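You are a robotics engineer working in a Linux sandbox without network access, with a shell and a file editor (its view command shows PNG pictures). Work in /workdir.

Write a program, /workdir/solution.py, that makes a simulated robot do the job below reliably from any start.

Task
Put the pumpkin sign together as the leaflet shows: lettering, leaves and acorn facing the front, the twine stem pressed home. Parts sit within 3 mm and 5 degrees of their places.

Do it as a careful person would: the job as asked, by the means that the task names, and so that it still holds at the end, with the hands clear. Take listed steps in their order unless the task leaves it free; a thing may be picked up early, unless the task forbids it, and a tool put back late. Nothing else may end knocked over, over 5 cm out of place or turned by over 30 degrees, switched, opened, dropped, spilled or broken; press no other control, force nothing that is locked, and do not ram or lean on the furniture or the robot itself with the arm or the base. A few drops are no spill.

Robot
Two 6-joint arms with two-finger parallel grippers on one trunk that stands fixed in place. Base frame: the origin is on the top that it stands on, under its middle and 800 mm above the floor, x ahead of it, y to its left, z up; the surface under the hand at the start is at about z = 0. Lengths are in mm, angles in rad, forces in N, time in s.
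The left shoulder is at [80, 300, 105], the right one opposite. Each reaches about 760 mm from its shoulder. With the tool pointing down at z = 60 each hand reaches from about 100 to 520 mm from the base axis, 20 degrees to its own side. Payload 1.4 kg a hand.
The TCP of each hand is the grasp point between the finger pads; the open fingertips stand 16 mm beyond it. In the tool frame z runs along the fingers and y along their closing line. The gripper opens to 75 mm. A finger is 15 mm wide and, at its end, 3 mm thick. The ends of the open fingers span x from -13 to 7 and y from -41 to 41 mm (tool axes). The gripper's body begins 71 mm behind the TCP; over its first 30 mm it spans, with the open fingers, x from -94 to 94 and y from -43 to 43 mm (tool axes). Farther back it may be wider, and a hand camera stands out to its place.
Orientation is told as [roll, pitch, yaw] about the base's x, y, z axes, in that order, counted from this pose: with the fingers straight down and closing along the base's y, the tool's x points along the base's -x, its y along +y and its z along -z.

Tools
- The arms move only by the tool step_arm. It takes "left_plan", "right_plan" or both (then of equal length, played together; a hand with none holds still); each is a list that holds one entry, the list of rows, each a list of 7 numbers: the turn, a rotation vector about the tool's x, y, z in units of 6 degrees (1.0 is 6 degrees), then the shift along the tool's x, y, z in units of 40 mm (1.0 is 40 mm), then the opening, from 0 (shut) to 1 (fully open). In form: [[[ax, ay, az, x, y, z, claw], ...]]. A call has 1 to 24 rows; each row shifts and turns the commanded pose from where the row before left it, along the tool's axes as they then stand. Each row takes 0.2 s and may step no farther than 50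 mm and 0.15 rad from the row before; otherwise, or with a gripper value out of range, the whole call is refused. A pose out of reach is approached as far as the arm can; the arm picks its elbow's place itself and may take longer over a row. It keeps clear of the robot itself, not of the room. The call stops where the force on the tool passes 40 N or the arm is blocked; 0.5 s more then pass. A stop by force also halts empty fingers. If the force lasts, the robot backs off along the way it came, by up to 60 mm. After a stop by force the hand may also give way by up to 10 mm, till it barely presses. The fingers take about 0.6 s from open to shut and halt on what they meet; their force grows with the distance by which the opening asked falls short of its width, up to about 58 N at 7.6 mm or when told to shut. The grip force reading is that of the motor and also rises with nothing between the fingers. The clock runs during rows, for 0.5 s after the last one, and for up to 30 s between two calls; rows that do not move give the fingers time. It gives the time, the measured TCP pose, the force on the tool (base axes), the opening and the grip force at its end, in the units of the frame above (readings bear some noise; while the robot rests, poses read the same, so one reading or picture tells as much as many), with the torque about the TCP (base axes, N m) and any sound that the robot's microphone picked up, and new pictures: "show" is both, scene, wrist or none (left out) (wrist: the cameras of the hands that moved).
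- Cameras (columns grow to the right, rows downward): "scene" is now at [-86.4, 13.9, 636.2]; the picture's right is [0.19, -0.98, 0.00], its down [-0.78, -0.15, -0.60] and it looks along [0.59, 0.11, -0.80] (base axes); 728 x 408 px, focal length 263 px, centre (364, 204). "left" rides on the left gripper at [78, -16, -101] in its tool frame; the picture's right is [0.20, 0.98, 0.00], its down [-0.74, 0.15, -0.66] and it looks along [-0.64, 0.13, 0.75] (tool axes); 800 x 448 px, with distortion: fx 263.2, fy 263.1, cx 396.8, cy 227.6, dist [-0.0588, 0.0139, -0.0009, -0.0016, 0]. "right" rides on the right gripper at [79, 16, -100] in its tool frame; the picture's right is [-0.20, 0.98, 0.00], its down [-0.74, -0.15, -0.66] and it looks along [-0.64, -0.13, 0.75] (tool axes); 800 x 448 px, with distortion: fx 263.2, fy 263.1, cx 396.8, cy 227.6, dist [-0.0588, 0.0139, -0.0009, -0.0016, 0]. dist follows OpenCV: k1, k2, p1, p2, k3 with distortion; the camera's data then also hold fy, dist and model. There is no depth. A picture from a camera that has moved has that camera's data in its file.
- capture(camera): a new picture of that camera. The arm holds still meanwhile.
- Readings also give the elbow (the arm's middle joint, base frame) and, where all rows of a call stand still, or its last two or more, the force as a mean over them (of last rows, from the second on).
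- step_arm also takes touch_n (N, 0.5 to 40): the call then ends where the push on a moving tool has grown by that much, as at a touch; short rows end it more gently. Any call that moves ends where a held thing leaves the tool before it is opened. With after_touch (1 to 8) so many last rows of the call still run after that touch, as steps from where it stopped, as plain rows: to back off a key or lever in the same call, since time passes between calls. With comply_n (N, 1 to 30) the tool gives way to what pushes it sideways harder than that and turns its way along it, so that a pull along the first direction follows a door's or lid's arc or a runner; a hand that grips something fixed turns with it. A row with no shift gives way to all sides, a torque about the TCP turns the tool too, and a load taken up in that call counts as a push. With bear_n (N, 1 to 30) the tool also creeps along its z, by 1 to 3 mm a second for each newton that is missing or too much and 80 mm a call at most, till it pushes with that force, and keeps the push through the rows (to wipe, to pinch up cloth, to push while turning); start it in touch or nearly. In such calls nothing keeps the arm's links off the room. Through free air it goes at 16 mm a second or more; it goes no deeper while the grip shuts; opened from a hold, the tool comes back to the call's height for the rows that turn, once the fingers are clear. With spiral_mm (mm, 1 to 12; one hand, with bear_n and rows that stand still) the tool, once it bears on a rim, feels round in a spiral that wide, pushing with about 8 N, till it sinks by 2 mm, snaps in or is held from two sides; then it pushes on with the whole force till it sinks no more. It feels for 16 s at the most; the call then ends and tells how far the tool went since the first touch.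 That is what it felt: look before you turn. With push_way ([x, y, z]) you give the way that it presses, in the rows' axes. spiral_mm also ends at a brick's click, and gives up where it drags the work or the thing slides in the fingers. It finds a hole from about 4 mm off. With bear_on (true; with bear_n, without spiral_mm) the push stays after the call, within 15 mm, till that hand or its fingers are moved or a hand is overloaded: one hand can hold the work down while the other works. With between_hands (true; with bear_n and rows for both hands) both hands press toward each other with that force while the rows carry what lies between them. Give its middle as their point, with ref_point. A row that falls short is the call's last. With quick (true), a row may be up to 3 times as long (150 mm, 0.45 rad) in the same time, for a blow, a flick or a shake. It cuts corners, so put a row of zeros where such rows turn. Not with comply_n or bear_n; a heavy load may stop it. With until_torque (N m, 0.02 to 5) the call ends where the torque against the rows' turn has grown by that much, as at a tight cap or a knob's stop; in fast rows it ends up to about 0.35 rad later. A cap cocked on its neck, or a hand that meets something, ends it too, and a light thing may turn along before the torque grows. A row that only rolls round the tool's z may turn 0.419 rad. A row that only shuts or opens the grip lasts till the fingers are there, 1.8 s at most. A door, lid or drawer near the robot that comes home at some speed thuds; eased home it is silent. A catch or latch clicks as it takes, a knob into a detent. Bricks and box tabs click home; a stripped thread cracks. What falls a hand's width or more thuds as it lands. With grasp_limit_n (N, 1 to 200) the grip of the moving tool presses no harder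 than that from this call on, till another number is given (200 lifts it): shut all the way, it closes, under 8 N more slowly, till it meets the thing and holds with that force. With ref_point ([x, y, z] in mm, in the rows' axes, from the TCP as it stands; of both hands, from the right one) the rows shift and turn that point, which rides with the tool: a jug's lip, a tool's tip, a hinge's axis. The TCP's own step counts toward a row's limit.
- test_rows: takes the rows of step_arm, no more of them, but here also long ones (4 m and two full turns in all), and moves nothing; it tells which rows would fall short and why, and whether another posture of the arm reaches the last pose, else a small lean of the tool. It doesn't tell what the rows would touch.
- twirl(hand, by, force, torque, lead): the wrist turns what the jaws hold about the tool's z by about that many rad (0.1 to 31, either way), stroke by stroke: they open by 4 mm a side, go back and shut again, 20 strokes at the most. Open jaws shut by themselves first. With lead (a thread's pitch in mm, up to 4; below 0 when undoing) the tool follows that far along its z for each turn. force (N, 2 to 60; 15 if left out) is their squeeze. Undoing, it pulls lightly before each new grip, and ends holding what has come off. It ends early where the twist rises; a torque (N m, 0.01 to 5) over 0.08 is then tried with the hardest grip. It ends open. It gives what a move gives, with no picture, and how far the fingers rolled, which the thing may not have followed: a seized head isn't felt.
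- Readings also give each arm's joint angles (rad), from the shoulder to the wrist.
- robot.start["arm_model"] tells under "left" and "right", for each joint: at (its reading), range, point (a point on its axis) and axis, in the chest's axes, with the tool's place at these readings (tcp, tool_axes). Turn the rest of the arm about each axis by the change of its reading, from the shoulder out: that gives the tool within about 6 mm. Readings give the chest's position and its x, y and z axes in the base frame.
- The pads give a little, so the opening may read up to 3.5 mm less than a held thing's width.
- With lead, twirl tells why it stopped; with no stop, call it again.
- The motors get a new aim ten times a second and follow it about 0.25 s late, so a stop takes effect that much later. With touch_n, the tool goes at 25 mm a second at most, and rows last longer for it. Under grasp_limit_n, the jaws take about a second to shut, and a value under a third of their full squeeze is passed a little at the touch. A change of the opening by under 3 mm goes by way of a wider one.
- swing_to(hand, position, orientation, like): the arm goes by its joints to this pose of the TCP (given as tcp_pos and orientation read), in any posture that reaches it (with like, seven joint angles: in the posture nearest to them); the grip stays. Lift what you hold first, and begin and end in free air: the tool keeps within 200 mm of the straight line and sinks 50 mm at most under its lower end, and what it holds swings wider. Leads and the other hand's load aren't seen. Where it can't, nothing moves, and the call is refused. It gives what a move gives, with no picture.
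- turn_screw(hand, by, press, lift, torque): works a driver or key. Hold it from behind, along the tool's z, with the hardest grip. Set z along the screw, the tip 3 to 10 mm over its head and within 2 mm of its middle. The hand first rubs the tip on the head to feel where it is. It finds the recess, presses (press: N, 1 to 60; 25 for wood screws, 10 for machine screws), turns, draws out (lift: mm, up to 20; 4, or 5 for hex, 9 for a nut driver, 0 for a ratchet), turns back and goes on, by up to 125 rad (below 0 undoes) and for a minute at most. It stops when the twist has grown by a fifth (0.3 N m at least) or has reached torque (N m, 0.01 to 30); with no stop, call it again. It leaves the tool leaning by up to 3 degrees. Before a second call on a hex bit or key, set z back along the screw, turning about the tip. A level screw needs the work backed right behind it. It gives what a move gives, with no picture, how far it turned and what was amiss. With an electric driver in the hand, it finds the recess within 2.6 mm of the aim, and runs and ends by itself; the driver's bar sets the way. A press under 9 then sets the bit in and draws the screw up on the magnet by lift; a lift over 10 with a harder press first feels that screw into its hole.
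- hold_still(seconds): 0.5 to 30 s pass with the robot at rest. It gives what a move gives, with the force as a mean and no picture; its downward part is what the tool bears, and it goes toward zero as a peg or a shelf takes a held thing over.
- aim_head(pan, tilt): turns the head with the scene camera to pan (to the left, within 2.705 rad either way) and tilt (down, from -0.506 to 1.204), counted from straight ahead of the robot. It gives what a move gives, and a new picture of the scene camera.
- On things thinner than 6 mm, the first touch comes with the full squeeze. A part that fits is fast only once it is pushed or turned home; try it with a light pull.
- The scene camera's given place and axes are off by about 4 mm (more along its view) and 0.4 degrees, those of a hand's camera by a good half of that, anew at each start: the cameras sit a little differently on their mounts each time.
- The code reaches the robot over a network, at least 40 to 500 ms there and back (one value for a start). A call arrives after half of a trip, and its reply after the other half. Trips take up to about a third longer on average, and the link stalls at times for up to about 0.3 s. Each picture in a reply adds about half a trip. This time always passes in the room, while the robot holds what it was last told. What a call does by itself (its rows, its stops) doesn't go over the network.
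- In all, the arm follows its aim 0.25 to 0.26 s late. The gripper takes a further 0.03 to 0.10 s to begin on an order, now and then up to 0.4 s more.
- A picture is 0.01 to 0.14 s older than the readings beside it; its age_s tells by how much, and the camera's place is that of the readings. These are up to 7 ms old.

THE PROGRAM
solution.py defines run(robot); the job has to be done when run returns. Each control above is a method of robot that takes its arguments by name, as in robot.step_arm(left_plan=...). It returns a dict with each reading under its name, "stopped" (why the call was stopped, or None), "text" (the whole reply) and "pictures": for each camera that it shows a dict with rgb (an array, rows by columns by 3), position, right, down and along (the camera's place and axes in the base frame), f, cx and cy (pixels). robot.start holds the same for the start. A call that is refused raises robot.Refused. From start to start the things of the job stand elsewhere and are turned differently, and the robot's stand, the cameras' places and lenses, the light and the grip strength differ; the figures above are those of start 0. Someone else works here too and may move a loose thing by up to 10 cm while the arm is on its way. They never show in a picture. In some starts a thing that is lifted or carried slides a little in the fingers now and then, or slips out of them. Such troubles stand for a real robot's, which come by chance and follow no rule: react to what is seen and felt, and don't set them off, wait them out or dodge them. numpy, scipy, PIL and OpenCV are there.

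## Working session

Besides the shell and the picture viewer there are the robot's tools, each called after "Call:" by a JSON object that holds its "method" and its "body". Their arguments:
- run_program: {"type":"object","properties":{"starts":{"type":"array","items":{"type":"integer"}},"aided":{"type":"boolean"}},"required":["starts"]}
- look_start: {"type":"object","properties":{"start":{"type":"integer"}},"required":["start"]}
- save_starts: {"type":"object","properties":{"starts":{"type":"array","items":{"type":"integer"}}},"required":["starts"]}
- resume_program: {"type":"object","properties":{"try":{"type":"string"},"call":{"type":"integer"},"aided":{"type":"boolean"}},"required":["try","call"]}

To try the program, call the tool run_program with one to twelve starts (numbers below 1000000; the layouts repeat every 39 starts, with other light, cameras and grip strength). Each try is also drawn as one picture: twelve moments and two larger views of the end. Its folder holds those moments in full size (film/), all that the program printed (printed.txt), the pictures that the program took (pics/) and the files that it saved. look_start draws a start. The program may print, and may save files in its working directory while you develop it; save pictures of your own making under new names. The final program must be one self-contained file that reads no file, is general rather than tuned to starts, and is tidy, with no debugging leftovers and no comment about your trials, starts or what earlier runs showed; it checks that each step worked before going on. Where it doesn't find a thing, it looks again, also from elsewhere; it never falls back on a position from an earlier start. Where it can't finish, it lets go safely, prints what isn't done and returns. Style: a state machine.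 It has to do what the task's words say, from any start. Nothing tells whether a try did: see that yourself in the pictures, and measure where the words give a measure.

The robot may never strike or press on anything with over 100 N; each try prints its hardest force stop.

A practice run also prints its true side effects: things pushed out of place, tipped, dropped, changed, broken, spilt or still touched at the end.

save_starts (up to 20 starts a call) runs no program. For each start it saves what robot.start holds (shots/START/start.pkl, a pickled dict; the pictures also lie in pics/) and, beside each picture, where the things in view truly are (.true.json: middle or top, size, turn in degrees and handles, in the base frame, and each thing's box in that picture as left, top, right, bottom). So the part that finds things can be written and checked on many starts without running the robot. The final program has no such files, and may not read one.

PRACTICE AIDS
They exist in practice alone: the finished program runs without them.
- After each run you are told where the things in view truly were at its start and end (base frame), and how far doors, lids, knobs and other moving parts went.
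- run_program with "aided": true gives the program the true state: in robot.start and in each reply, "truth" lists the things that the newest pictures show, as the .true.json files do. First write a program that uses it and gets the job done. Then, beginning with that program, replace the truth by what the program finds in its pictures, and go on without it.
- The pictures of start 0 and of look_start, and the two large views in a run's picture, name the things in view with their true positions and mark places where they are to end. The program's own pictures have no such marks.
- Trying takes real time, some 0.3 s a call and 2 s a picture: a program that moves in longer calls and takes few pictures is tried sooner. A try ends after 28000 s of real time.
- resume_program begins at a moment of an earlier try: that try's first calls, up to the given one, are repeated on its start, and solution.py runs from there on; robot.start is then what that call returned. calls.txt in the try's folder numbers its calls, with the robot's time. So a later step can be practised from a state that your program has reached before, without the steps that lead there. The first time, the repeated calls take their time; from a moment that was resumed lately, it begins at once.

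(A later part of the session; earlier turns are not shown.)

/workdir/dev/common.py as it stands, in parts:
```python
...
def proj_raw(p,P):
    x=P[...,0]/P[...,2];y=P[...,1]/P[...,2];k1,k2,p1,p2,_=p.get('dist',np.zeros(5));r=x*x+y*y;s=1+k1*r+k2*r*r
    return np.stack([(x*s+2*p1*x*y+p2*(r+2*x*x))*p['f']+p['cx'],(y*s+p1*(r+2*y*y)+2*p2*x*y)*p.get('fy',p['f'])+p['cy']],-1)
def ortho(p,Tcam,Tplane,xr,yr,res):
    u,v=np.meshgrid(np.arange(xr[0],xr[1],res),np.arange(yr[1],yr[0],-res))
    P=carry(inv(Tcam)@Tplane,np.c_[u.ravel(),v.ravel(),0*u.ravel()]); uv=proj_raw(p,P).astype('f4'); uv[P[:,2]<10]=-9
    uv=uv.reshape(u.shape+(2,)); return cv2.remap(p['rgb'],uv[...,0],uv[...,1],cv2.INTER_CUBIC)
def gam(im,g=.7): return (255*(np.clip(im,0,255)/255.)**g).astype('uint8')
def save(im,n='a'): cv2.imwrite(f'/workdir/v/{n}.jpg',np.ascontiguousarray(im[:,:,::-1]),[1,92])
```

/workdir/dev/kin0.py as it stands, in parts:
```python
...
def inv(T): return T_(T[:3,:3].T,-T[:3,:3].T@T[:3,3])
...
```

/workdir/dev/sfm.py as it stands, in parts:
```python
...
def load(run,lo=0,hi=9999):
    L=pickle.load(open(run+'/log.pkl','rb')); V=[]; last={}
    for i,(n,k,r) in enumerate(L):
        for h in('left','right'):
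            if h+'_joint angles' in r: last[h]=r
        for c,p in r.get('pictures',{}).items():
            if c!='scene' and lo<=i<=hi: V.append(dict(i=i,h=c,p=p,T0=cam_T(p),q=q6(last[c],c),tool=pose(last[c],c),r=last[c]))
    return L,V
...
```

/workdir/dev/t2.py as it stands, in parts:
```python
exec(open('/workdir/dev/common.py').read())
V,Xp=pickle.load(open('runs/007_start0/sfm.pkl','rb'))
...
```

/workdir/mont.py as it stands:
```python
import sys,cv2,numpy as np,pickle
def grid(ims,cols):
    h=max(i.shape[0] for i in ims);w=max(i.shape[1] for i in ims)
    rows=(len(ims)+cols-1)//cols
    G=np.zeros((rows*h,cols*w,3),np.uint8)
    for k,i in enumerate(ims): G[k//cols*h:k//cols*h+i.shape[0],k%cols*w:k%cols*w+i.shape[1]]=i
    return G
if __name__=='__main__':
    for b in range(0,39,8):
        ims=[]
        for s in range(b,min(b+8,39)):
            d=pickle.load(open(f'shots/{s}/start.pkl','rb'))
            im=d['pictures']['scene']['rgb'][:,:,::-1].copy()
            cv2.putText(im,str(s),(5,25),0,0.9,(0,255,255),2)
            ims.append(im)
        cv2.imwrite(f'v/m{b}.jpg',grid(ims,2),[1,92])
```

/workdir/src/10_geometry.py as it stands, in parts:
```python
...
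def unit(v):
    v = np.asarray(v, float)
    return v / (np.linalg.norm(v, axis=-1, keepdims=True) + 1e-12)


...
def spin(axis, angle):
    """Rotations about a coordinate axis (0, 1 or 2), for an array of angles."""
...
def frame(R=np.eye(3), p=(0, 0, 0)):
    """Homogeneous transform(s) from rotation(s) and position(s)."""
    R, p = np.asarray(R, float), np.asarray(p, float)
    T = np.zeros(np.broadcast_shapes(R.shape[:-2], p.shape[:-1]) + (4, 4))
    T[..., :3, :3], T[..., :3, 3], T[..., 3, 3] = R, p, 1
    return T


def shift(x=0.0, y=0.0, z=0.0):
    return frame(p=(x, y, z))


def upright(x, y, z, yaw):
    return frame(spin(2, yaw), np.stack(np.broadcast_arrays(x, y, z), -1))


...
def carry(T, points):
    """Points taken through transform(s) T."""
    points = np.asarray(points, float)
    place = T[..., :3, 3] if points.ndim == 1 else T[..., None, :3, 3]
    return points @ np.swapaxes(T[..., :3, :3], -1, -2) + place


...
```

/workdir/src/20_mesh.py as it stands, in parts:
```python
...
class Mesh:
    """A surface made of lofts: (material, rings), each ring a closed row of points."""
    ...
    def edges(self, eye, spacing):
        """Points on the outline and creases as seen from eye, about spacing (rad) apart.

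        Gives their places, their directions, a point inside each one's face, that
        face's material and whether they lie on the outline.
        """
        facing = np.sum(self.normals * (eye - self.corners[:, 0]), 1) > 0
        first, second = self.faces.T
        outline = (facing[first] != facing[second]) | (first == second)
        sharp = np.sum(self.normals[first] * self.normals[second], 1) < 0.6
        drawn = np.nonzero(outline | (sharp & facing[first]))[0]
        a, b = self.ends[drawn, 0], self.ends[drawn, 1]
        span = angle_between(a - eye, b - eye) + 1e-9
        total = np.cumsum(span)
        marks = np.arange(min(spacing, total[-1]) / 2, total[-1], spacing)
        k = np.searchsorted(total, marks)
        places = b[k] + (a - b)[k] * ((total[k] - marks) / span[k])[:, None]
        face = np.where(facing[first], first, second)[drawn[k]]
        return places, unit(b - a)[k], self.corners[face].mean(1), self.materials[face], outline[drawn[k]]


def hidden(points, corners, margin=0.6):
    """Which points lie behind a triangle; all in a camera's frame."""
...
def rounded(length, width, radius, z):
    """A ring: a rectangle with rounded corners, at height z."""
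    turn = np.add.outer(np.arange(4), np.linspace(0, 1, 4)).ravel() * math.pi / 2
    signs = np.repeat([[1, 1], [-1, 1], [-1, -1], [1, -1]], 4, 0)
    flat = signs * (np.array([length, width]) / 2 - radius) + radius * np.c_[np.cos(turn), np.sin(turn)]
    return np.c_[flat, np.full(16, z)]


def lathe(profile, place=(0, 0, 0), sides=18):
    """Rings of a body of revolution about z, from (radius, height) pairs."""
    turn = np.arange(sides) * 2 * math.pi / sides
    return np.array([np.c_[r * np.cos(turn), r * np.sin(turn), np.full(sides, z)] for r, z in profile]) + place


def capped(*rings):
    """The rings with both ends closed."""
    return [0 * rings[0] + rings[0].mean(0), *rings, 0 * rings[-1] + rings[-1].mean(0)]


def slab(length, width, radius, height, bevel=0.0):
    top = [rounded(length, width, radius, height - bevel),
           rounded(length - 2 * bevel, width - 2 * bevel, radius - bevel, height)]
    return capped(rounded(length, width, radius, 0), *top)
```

View /workdir/v/a.jpg

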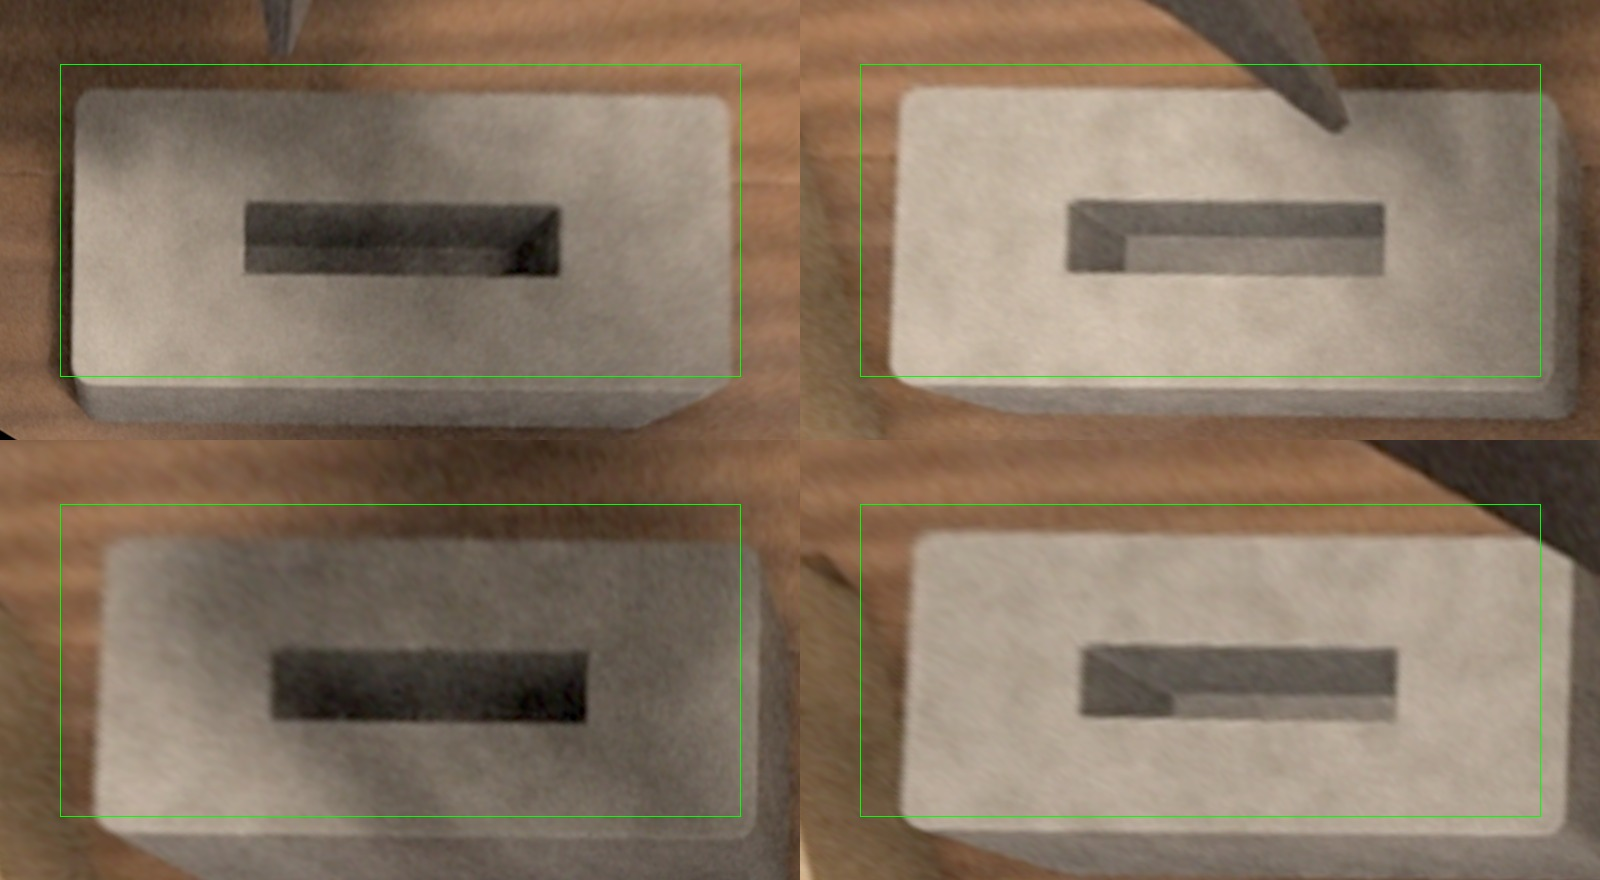

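View /workdir/v/b.jpg

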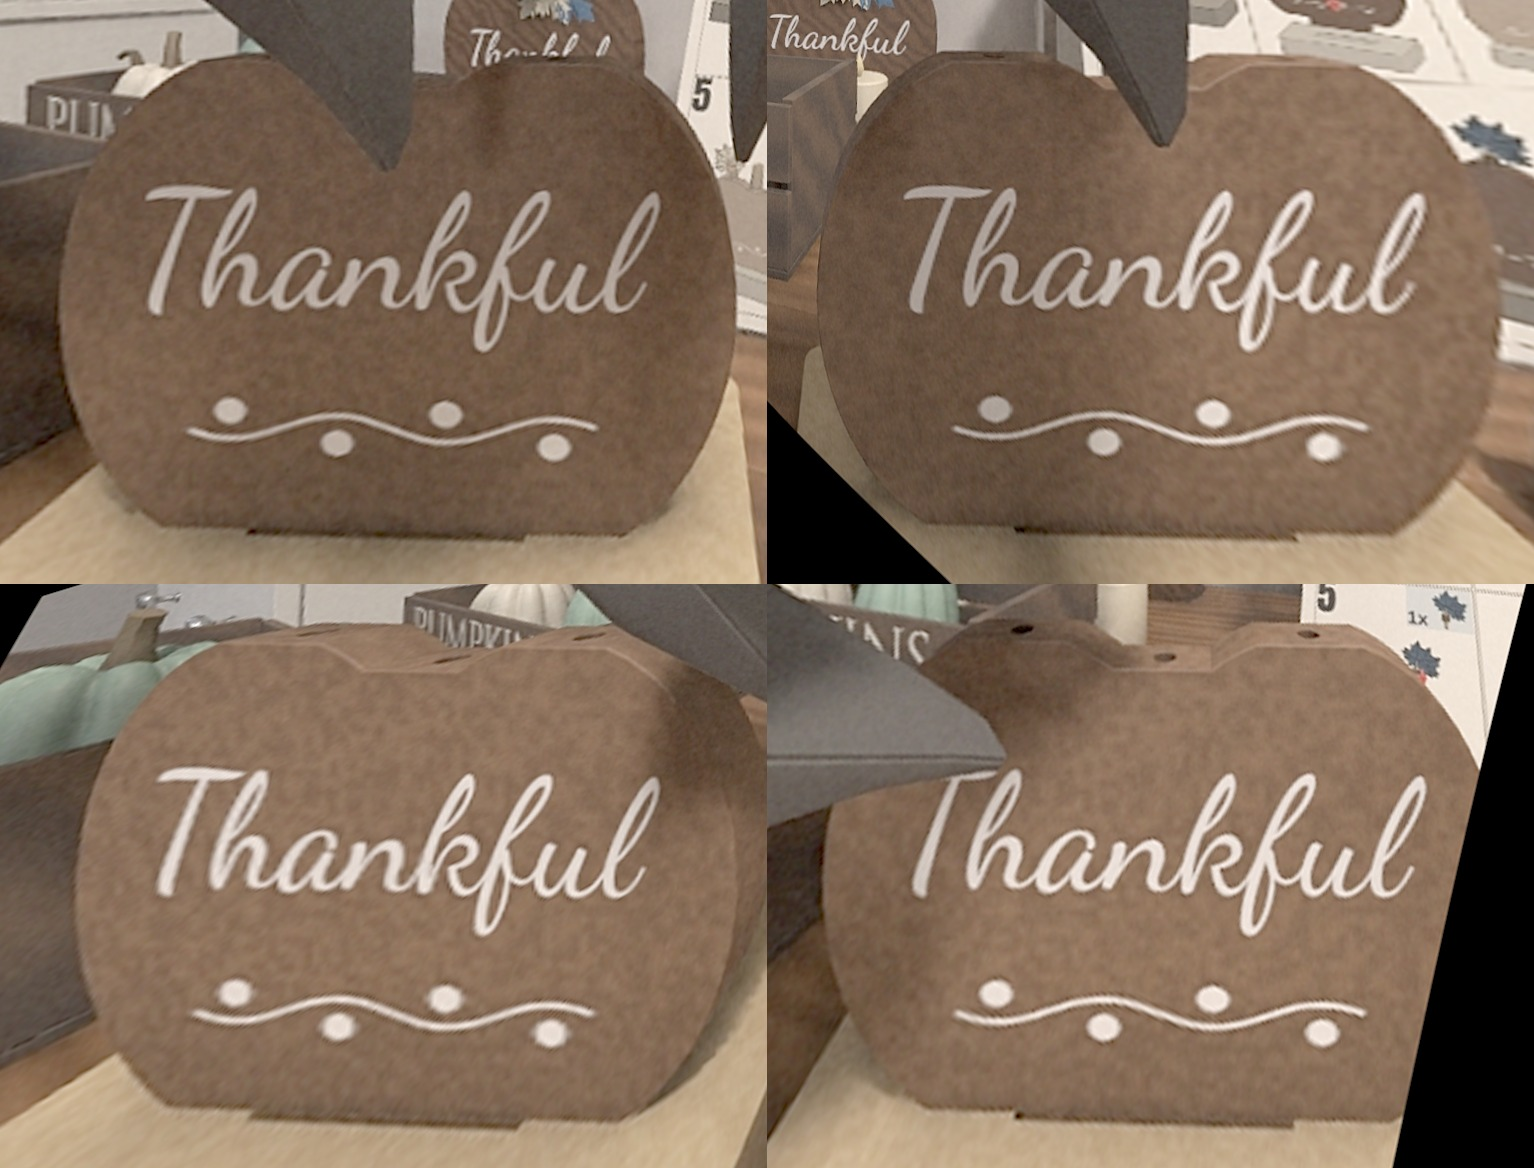

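```bash
cd /workdir; python3 - <<'E'
s=open('src/20_mesh.py').read()
s=s.replace('''        Gives their places, their directions, a point inside each one's face, that
        face's material and whether they lie on the outline.
''','''        Gives their places, their directions, their faces and which lie on the outline.
''').replace("return places, unit(b - a)[k], self.corners[face].mean(1), self.materials[face], outline[drawn[k]]","return places, unit(b - a)[k], face, outline[drawn[k]]")
open('src/20_mesh.py','w').write(s)
E
cat > dev/shapefit.py <<'E'
exec(open('/workdir/dev/common.py').read())
HAND={'right':np.array([[325,188],[205,360],[255,448],[580,448],[622,290],[472,163],[478,340],[345,335]]),'left':np.array([[325,173],[170,310],[215,448],[550,448],[605,365],[465,195],[445,340],[310,345]])}
def prep(v):
    v['im']=cv2.GaussianBlur(v['p']['rgb'].astype('f4'),(0,0),0.6)
    m=np.zeros((448,800),np.uint8); cv2.fillPoly(m,[HAND[v['h']]],1); v['mask']=cv2.dilate(m,np.ones((9,9)))
WH=np.array([[.577,.577,.577],[1.4,-1.4,0],[.8,.8,-1.6]])
def samples(v,mesh,T,occ,spacing=3):
    C=inv(v['Tw'])@T
    P,D,F,O=mesh.edges(inv(C)[:3,3],spacing/263.)
    Pc=carry(C,P); uv=proj_raw(v['p'],Pc)
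    ok=(Pc[:,2]>30)&(np.abs(Pc[:,0])<1.7*Pc[:,2])&(np.abs(Pc[:,1])<1.1*Pc[:,2])&(uv[:,0]>8)&(uv[:,0]<792)&(uv[:,1]>8)&(uv[:,1]<440)
    ok[ok]=v['mask'][uv[ok,1].astype(int),uv[ok,0].astype(int)]==0
    if ok.sum()<15: return None
    tr=np.concatenate([carry(inv(v['Tw'])@To,m.corners) for m,To in occ])
    ok[ok]=~hidden(Pc[ok],tr)
    if ok.sum()<15: return None
    P,D,F,O,Pc,uv=[a[ok] for a in(P,D,F,O,Pc,uv)]
    t=unit(proj_raw(v['p'],carry(C,P+0.1*D))-uv); n=np.c_[-t[:,1],t[:,0]]
    bary=np.array([np.linalg.lstsq(np.r_[mesh.corners[f].T,[[1,1,1]]],np.r_[p,1],rcond=None)[0] for f,p in zip(F,P)])
    return P,F,bary,uv,n,t,O
def search(v,uv,n,t,R):
    s=np.arange(-R-1,R+1.01,.5); pr=0
    for k in(-1,0,1):
        g=(uv[:,None]+s[None,:,None]*n[:,None]+k*t[:,None]).astype('f4'); pr=pr+cv2.remap(v['im'],g[...,0],g[...,1],cv2.INTER_CUBIC)/3
    g=np.linalg.norm((pr[:,2:]-pr[:,:-2])@WH.T,axis=2); s=s[1:-1]
    pk=(g[:,1:-1]>=g[:,2:])&(g[:,1:-1]>g[:,:-2]); sc=np.where(pk,g[:,1:-1]*np.exp(-.5*(s[1:-1]/(0.7*R))**2),0); j=sc.argmax(1)+1; i=np.arange(len(j))
    a,b,c=g[i,j-1],g[i,j],g[i,j+1]; off=s[j]+.25*(a-c)/np.minimum(a-2*b+c,-1e-6)
    return np.where(sc.max(1)>0,off,0),np.clip((b-4)/10,0,1)*(sc.max(1)>0)
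def fit(V,make,x,sig,Rs,gauge=False,cams=False,spacing=3,occ0=[]):
    """make(x)->[(mesh,T)]"""
    x=np.array(x,float);x0=x.copy();sig=np.array(sig,float);free=np.nonzero(sig)[0]
    for R in Rs:
        objs=make(x); per=[]
        for k in free:
            y=x.copy(); y[k]+=sig[k]*1e-2; per.append(make(y))
        H=np.zeros((len(free)+7,)*2);G=np.zeros(len(free)+7);res=[];keep=[]
        for v in V:
            Js=[];rs=[];ws=[]
            for oi,(m,T) in enumerate(objs):
                S=samples(v,m,T,objs+occ0,spacing)
                if S is None: continue
                P,F,bary,uv,n,t,O=S; off,w=search(v,uv,n,t,R); Ci=inv(v['Tw']); Pw=carry(T,P)
                d=lambda Q:((proj_raw(v['p'],carry(Ci,Q))-uv)*n).sum(1)
                Gw=np.stack([d(Pw+e*.01)/.01 for e in np.eye(3)],1)
                J=[((carry(o[oi][1],np.einsum('nk,nkj->nj',bary,o[oi][0].corners[F]))-Pw)*Gw).sum(1)/(sig[k]*1e-2) for o,k in zip(per,free)]
                J=np.c_[np.array(J).T,Gw,np.cross(Pw-[300,0,0],Gw),((Pw-[300,0,0])*Gw).sum(1),Gw,np.cross(Pw-v['Tw'][:3,3],Gw)]
                Js.append(J);rs.append(off);ws.append(w/(1+(off/(R*.3))**2))
            if not Js: continue
            J=np.vstack(Js);r=np.concatenate(rs);w=np.concatenate(ws);res.append(r[w>.2]);h=(J.T*w)@J;g=(J.T*w)@r
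            cs=cams if cams else 1e-4
            Ci=np.linalg.inv(h[-6:,-6:]+np.diag(1/(cs*np.r_[[1.]*3,[.004]*3])**2))
            H+=h[:-6,:-6]-h[:-6,-6:]@Ci@h[-6:,:-6];G+=g[:-6]-h[:-6,-6:]@Ci@g[-6:];keep.append((v,Ci,g[-6:],h[-6:,:-6]))
        pw=1/np.r_[sig[free],np.r_[[10]*3,[.03]*4]*(1 if gauge else 1e-7)]**2
        d=np.linalg.solve(H+np.diag(pw),G-pw*np.r_[(x-x0)[free],np.zeros(7)]); x[free]+=d[:-7]; g=d[-7:]
        for v,Ci,gg,hh in keep:
            e=Ci@(gg-hh@d); T=v['Tw']; v['Tw']=frame(rot(-e[3:])@T[:3,:3],T[:3,3]-e[:3])
        c=np.array([300,0,0.])
        for v in V:
            T=v['Tw']; v['Tw']=frame(rot(-g[3:6])@T[:3,:3],c+rot(-g[3:6])@(T[:3,3]-g[:3]-c)/(1+g[6]))
        r=np.concatenate(res); print('R',R,'n',len(r),'med',np.median(np.abs(r)).round(3),'gauge',g if gauge else '')
    return x
def show(v,objs,oi=None,z=3,size=None,spacing=2):
    im=cv2.resize(gam(v['p']['rgb']),None,fx=z,fy=z,interpolation=cv2.INTER_CUBIC); U=[]
    for k,(m,T) in enumerate(objs):
        S=samples(v,m,T,objs,spacing)
        if S is None: continue
        for u in (S[3]+.5)*z-.5: cv2.circle(im,(int(round(u[0])),int(round(u[1]))),1 if z>3 else 0,(0,255,0),-1)
        if k==oi: U=S[3]
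    if oi is not None and len(U):
        c=((U.min(0)+U.max(0))/2*z).astype(int); im=cv2.getRectSubPix(im,size,(float(c[0]),float(c[1])))
    return im[::-1,::-1]
def foot_mesh(L=170,W=78,r=6,b=1,sl=79,sw=19,sd=20,H=32):
    return Mesh((0,[rounded(0,0,0,0),rounded(L,W,r,0),rounded(L,W,r,H-b),rounded(L-2*b,W-2*b,r-b,H),rounded(sl,sw,0,H),rounded(sl,sw,0,H-sd),rounded(0,0,0,H-sd)]))
E
cat > dev/t3.py <<'E'
exec(open('/workdir/dev/shapefit.py').read())
V=[v for v in pickle.load(open('runs/007_start0/views.pkl','rb')) if v['n']>=25]
for v in V: prep(v); v['Tw'][:3,3]+=[3,2,4]
d=np.radians
half=np.array([[70,20],[90,45],[102,80],[100,110],[85,140],[56,160],[30,160],[15,152]])
o=np.r_[half,half[::-1]*[-1,1]]
bm=Mesh((0,capped(np.c_[o[:,0],0*o[:,0]+9,o[:,1]]*[1.03,1,1],np.c_[o[:,0],0*o[:,0]-9,o[:,1]]*[1.03,1,1])))
occ=[(bm,upright(287,144,7,d(-72)))]
def make(x):
    return [(foot_mesh(*x[9:17]),upright(x[0],x[1],0,d(x[2]))),(Mesh((0,slab(x[17],x[18],x[19],x[20]))),upright(x[3],x[4],0,d(x[5]))),(Mesh((0,slab(x[21],x[22],x[23],x[24]))),upright(x[6],x[7],0,d(x[8])))]
x=[329,-88,90,293,-328,-108,287,145,-72, 170,78,6,1,79,19,20,32, 170,190,6,25, 220,120,6,27]
sig=[.1,.1,.3]*3+[.03,.03,1,.3,1,1,2,.03, .03,.03,1,.3, .03,.03,1,.3]
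x=fit(V,make,x,sig,[10,8,5,3],gauge=True,occ0=occ,spacing=5)
x=fit(V,make,x,sig,[3,2,2],gauge=True,cams=.3,occ0=occ,spacing=4)
print(x)
B={v['i']:v for v in V if v['i']}
save(grid([show(B[i],make(x),0,4,(760,420)) for i in(125,131,113,271)],2))
pickle.dump([{k:a for k,a in v.items() if k not in('im','mask')} for v in V],open('runs/007_start0/views2.pkl','wb'))
Tb=upright(236,-309,7,np.radians(-108))@frame(spin(0,np.pi/2))
save(grid([gam(ortho(B[i]['p'],B[i]['Tw'],Tb,(-42,42),(12,96),.125),.55) for i in (41,100)],2),'b')
E
time python3 dev/t3.py
```

```text
R 10 n 9587 med 1.507 gauge [ 1.091 -0.624 -0.316 -0.002  0.017 -0.009 -0.002]
R 8 n 9993 med 0.539 gauge [ 0.008 -0.12  -0.094  0.     0.007 -0.002  0.001]
R 5 n 9952 med 0.311 gauge [-0.037 -0.006 -0.021  0.     0.002 -0.     0.   ]
R 3 n 9783 med 0.258 gauge [-0.013  0.021 -0.036  0.     0.001  0.     0.   ]
R 3 n 12222 med 0.25 gauge [ 0.102 -0.028 -0.025  0.    -0.001 -0.    -0.   ]
R 2 n 12156 med 0.147 gauge [ 0.037  0.002 -0.034  0.    -0.    -0.     0.   ]
R 2 n 12175 med 0.135 gauge [ 0.022  0.001 -0.009  0.    -0.    -0.    -0.   ]
[ 329.377  -87.678   90.059  292.802 -328.674 -108.235  286.82   145.351  -72.41   169.982   77.791    5.368    0.633   81.922   19.063   21.714   31.521  170.014
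  190.018    7.643   24.406  220.007  120.032    7.518   26.173]
real	0m6.573s
user	0m5.953s
sys	0m0.623s
```

View /workdir/v/a.jpg

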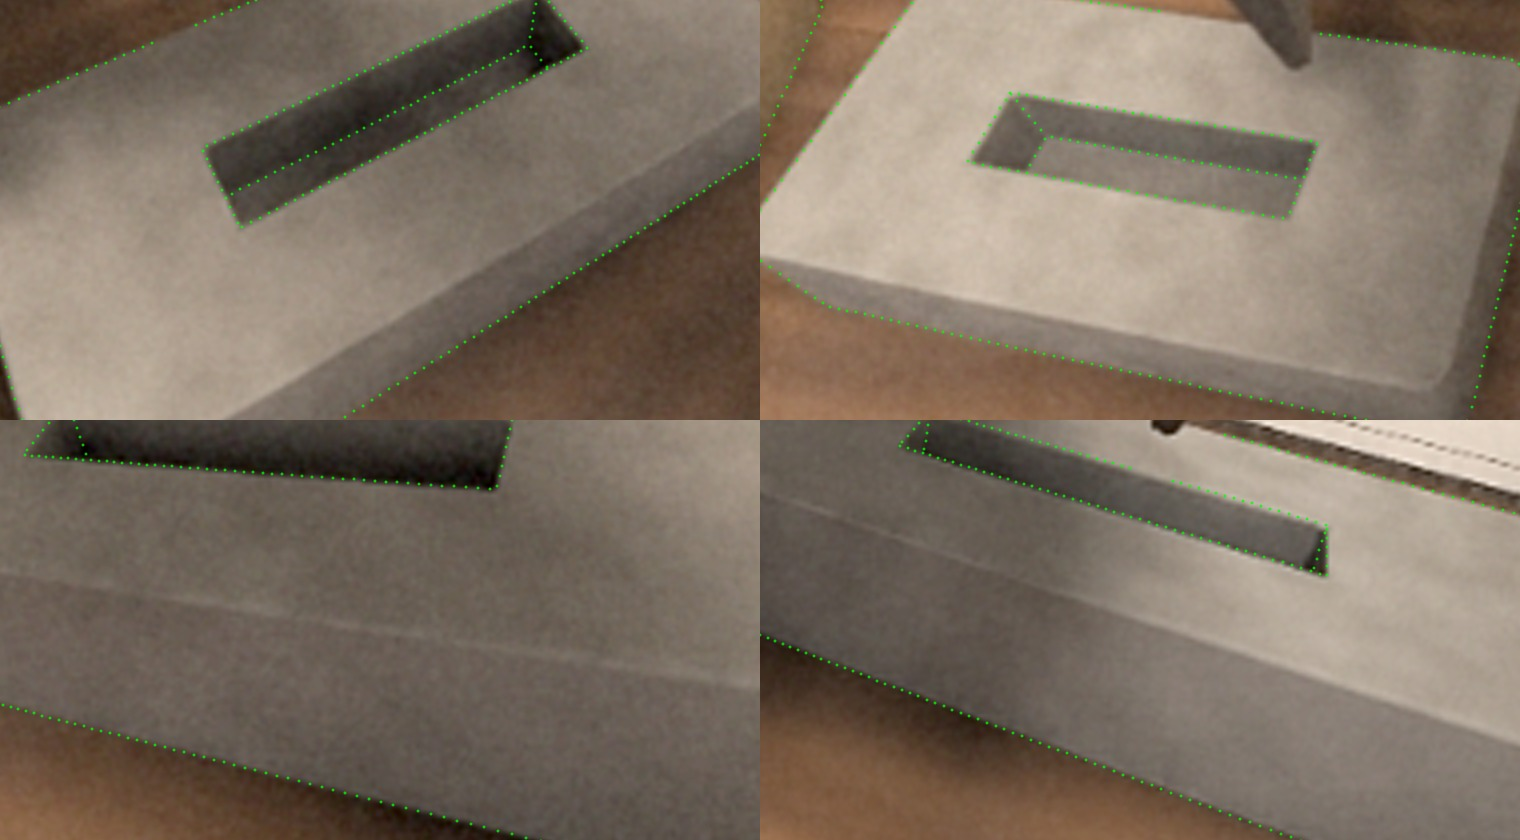

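View /workdir/v/b.jpg

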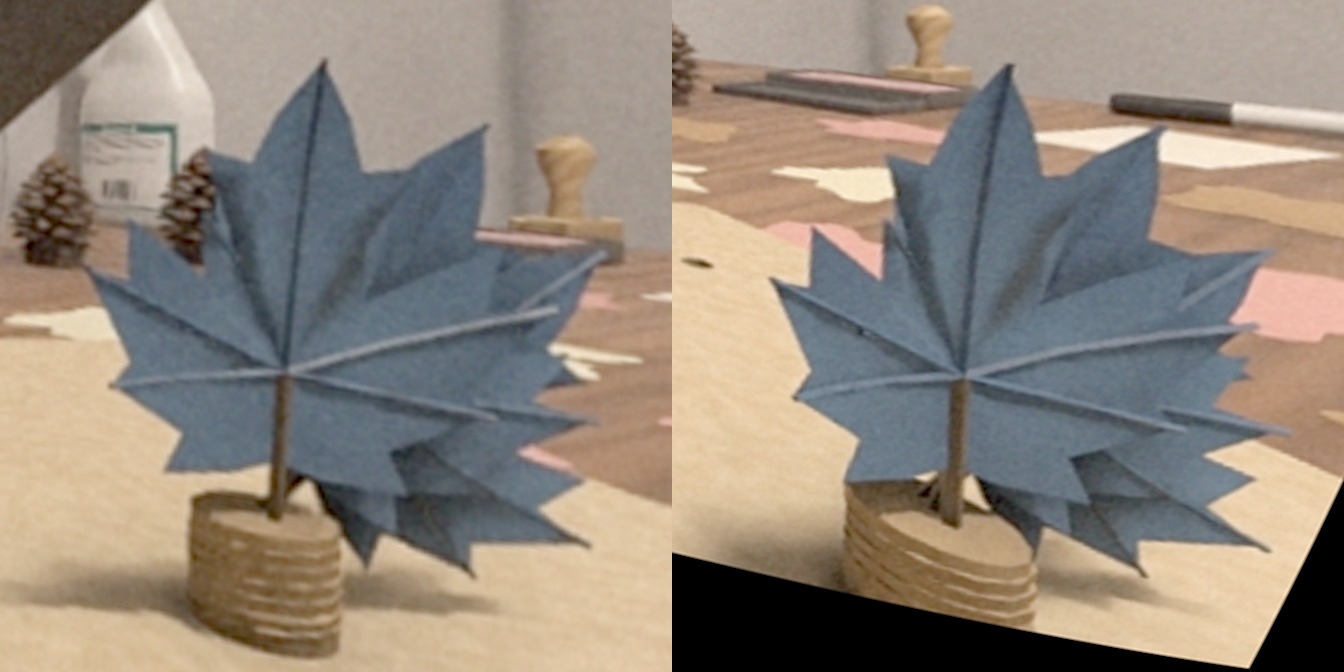

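```bash
cd /workdir
cat > dev/t4.py <<'E'
exec(open('/workdir/dev/shapefit.py').read())
V=pickle.load(open('runs/007_start0/views2.pkl','rb'))
for v in V: prep(v); v['Tw'][2,3]+=0.3
d=np.radians
TPL=np.array([(0,39.3),(5.2,31.3),(6.8,25.8),(12.5,26.3),(9,10.5),(23,17.3),(22.5,11.3),(29.5,11),(21,-0.5),(24.2,-3.2),(13.3,-8.7),(15,-13.5),(0,-11.7)])
def leaves(x,top,mirror=1):
    t=x[:39].reshape(13,3); ring=np.r_[t,t[-2:0:-1]*[-1,1,1]]; out=[]
    for a,s,st,y,ta,tb in x[39:57].reshape(3,6):
        r=np.r_[[[0,0,0]],ring]*s@(spin(0,ta)@spin(2,tb)).T+[0,y,st]; r=(r@spin(1,a).T+[0,0,top])*[mirror,1,1]
        out.append((1,[0*r[1:]+r[0],r[1:]]))
    return out
xl=np.r_[np.c_[TPL[:,0],np.zeros(13),TPL[:,1]].ravel(),d(7),1,17.5,-3,0,0,d(29),.97,17,0,0,0,d(52),.93,16.5,3,0,0]
sl=np.r_[np.tile([1,2,1],13),np.tile([.05,.05,2,2,.05,.05],3)]; sl[[0,36]]=0; sl[40]=0
trim=(Mesh((0,slab(170,190,7.6,24.7))),upright(292.8,-328.67,0,d(-108.235)))
def make(x):
    r,h=x[60:62]
    return [(Mesh(*leaves(x,12),(2,lathe([(0,0),(r,0),(r,h),(0,h)]))),upright(x[57],x[58],25,d(x[59])))]
if __name__=='__main__':
    c=carry(upright(236,-309,0,d(-108)),[-7,0,0])
    x=np.r_[xl,c[:2],-108.235,7.5,12]; sig=np.r_[sl,1,1,0,.5,1]
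    W=[v for v in V if np.linalg.norm(v['Tw'][:3,3]-[236,-309,51])<260]
    s0=sig.copy(); s0[:39]=0; s0[1:39:3]=2
    x=fit(W,make,x,s0,[5,4,3,3],occ0=[trim],spacing=2)
    x=fit(W,make,x,sig,[3,3,2,2,2,1.5,1.5],occ0=[trim],spacing=1.5)
    print(x[:39].reshape(13,3).round(1).tolist(),x[39:57].reshape(3,6),x[57:],carry(inv(trim[1]),[x[57],x[58],0]),make(x)[0][0].points.min(0),make(x)[0][0].points.max(0))
    np.save('dev/blue.npy',x)
    B={v['i']:v for v in V if v['i']}
    save(grid([show(B[i],make(x),0,4,(500,500),1.5) for i in(41,100,140,79,62,107)],3))
E
time python3 dev/t4.py
```

```text
R 5 n 4287 med 1.214 gauge 
R 4 n 4142 med 0.946 gauge 
R 3 n 4065 med 0.716 gauge 
R 3 n 4319 med 0.685 gauge 
R 3 n 5955 med 0.649 gauge 
R 3 n 6177 med 0.578 gauge 
R 2 n 5167 med 0.433 gauge 
R 2 n 5169 med 0.412 gauge 
R 2 n 5176 med 0.405 gauge 
R 1.5 n 4435 med 0.326 gauge 
R 1.5 n 4427 med 0.318 gauge 
[[0.0, -1.3, 39.5], [5.0, -0.6, 31.5], [7.0, -0.3, 25.6], [12.6, -0.9, 26.8], [8.9, -0.5, 10.0], [23.1, -1.1, 17.0], [23.1, -1.3, 10.8], [29.7, -1.7, 10.9], [21.4, -1.8, -0.5], [23.9, -2.0, -2.7], [13.9, -1.1, -8.2], [14.8, -1.0, -13.3], [0.0, -0.1, -12.5]] [[ 0.173  1.    17.682 -1.867  0.019  0.013]
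 [ 0.502  0.959 18.869  0.522 -0.005 -0.003]
 [ 0.908  0.907 20.487  3.382  0.019 -0.006]] [ 238.934 -300.295 -108.235    7.574   14.081] [-10.094 -60.04    0.   ] [-24.346  -7.459   0.   ] [44.329  7.459 68.258]
real	0m7.283s
user	0m6.847s
sys	0m0.433s
```

View /workdir/v/a.jpg

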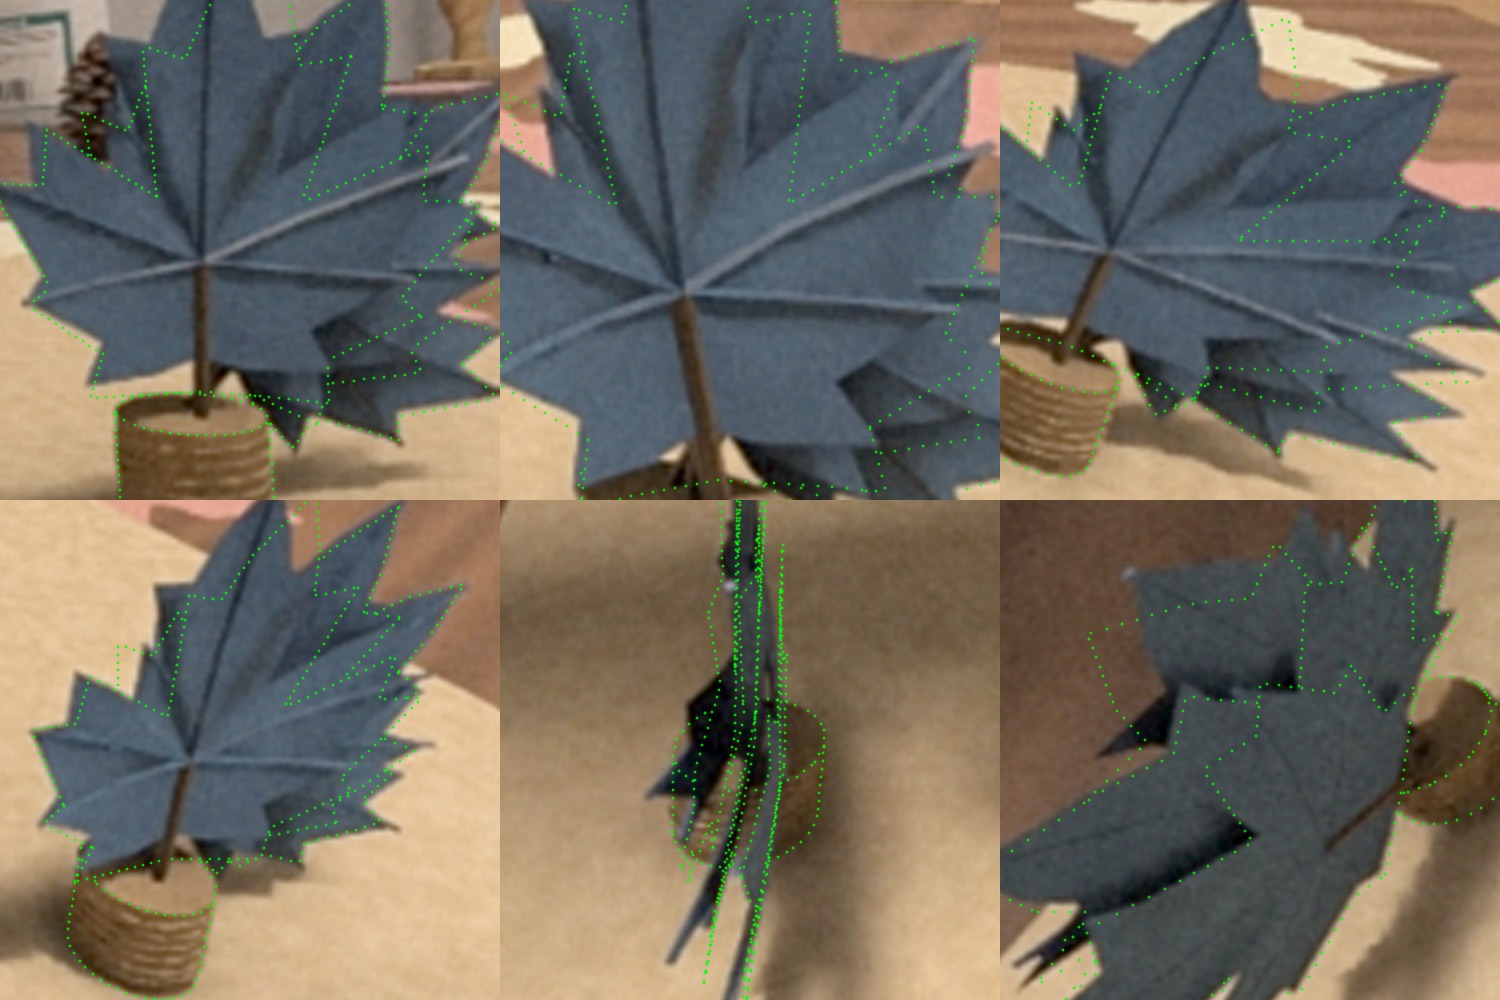

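```bash
cd /workdir; cat > dev/t5.py <<'E'
__name__='x'; exec(open('/workdir/dev/t4.py').read())
from scipy.optimize import least_squares
B={v['i']:v for v in V if v['i']}
Tb=upright(236,-309,7,np.radians(-108))@frame(spin(0,np.pi/2))
Ts=trim[1]@shift(-10.1,-60.04,25)
picks=[(0,0,323,60,339,64),(0,21,207,153,216,156),(0,19,131,222,141,226),(0,17,85,265,100,278),(0,15,110,385,122,398),(0,13,166,470,175,481),(0,7,556,310,584,326),(0,9,497,415,510,429),(0,11,405,492,416,501),(0,-1,287,372,289,376),
(1,0,486,126,491,128),(2,0,604,252,598,253),(1,7,597,421,616,433),(2,5,580,482,580,479),(2,7,590,545,597,549),(2,9,472,574,472,575),(2,11,367,567,362,556),(2,3,579,381,578,377)]
Q=[]
for l,k,*u in picks:
    A=np.zeros((3,3));b=np.zeros(3)
    for i,(a,c) in zip((41,100),(u[:2],u[2:])):
        o=B[i]['Tw'][:3,3]-[0,0,.3]; dd=unit(carry(Tb,[-42+a*.125,96-c*.125,0])-o); M=np.eye(3)-np.outer(dd,dd); A+=M;b+=M@o
    Q.append(carry(inv(Ts),np.linalg.solve(A,b)+[0,0,.3]))
print(np.array(Q).round(1).tolist())
def res(y):
    x=y.copy(); x[1:39:3]+=y[57]*x[0:39:3]**2/900+y[58]*x[2:39:3]**2/1600
    Lf=leaves(x,14)
    return x,np.r_[np.ravel([(Lf[l][1][1][k] if k>=0 else Lf[l][1][0][0])-q for (l,k,*_),q in zip(picks,Q)])/.4,(y[:57]-xl)/np.maximum(sl*np.r_[np.tile([2,.4,2],13),[1]*18],1e-4)]
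y=least_squares(lambda y:res(y)[1],np.r_[xl,0,0]).x; x,r=res(y); print(np.abs(r[:54]).max()*.4,y[39:])
x=np.r_[x[:57],Ts[:2,3],-108.235,7.5,14]; sig=np.r_[sl,.3,.3,0,.2,.3]
def make(x):
    r,h=x[60:62]
    return [(Mesh(*leaves(x,14),(2,lathe([(0,0),(r,0),(r,h),(0,h)]))),upright(x[57],x[58],25,d(x[59])))]
W=[v for v in V if np.linalg.norm(v['Tw'][:3,3]-[236,-309,51])<260]
x=fit(W,make,x,sig,[4,3,3,2,2,2,1.5,1.5],occ0=[trim],spacing=1.5)
print(x[:39].reshape(13,3).round(1).tolist(),x[39:57].reshape(3,6),x[57:],carry(inv(trim[1]),[x[57],x[58],0]),make(x)[0][0].points.min(0),make(x)[0][0].points.max(0))
np.save('dev/blue.npy',x)
save(grid([show(B[i],make(x),0,3,(500,500),1.5) for i in(41,100,140,79,62,107)],3))
E
time python3 dev/t5.py
```

```text
[[4.5, -3.9, 70.7], [-8.5, -2.5, 59.4], [-18.0, -2.9, 51.0], [-25.2, -5.5, 46.0], [-21.7, -4.6, 31.4], [-14.3, -3.5, 20.7], [30.2, -6.0, 40.8], [25.2, -3.9, 27.5], [15.2, -2.9, 17.9], [2.1, -1.1, 32.0], [26.8, -1.2, 62.6], [43.2, 0.7, 46.5], [37.3, -4.0, 27.0], [40.4, 0.6, 18.0], [39.5, -1.3, 10.8], [26.0, -0.2, 6.6], [15.6, 2.5, 6.4], [40.6, 0.9, 30.6]]
1.2297084990588214 [ 0.089  1.    18.014 -1.267 -0.019  0.     0.504  0.956 18.371  0.757 -0.024 -0.022  0.931  0.929 18.827  3.685  0.014 -0.028 -4.644 -3.068]
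R 4 n 7694 med 0.667 gauge 
R 3 n 7786 med 0.455 gauge 
R 3 n 7969 med 0.411 gauge 
R 2 n 7466 med 0.352 gauge 
R 2 n 7556 med 0.345 gauge 
R 2 n 7545 med 0.339 gauge 
R 1.5 n 6815 med 0.292 gauge 
R 1.5 n 6869 med 0.29 gauge 
[[-0.0, -3.0, 39.1], [4.7, -2.0, 31.3], [7.0, -1.4, 25.7], [12.2, -2.2, 26.6], [8.7, -0.4, 9.6], [23.0, -3.1, 18.1], [21.7, -3.0, 10.1], [28.2, -4.6, 11.6], [20.6, -2.2, 0.2], [23.4, -3.1, -2.5], [12.8, -0.7, -8.1], [15.2, -1.5, -13.3], [-0.0, 0.5, -11.8]] [[ 0.087  1.    18.085 -1.306 -0.028  0.   ]
 [ 0.505  0.96  18.447  0.95  -0.029 -0.008]
 [ 0.939  0.924 19.003  3.446 -0.021 -0.011]] [ 238.913 -300.428 -108.235    7.58    14.008] [ -9.962 -60.019   0.   ] [-25.502  -7.465   0.   ] [44.526  7.465 71.032]
real	0m5.320s
user	0m4.871s
sys	0m0.392s
```

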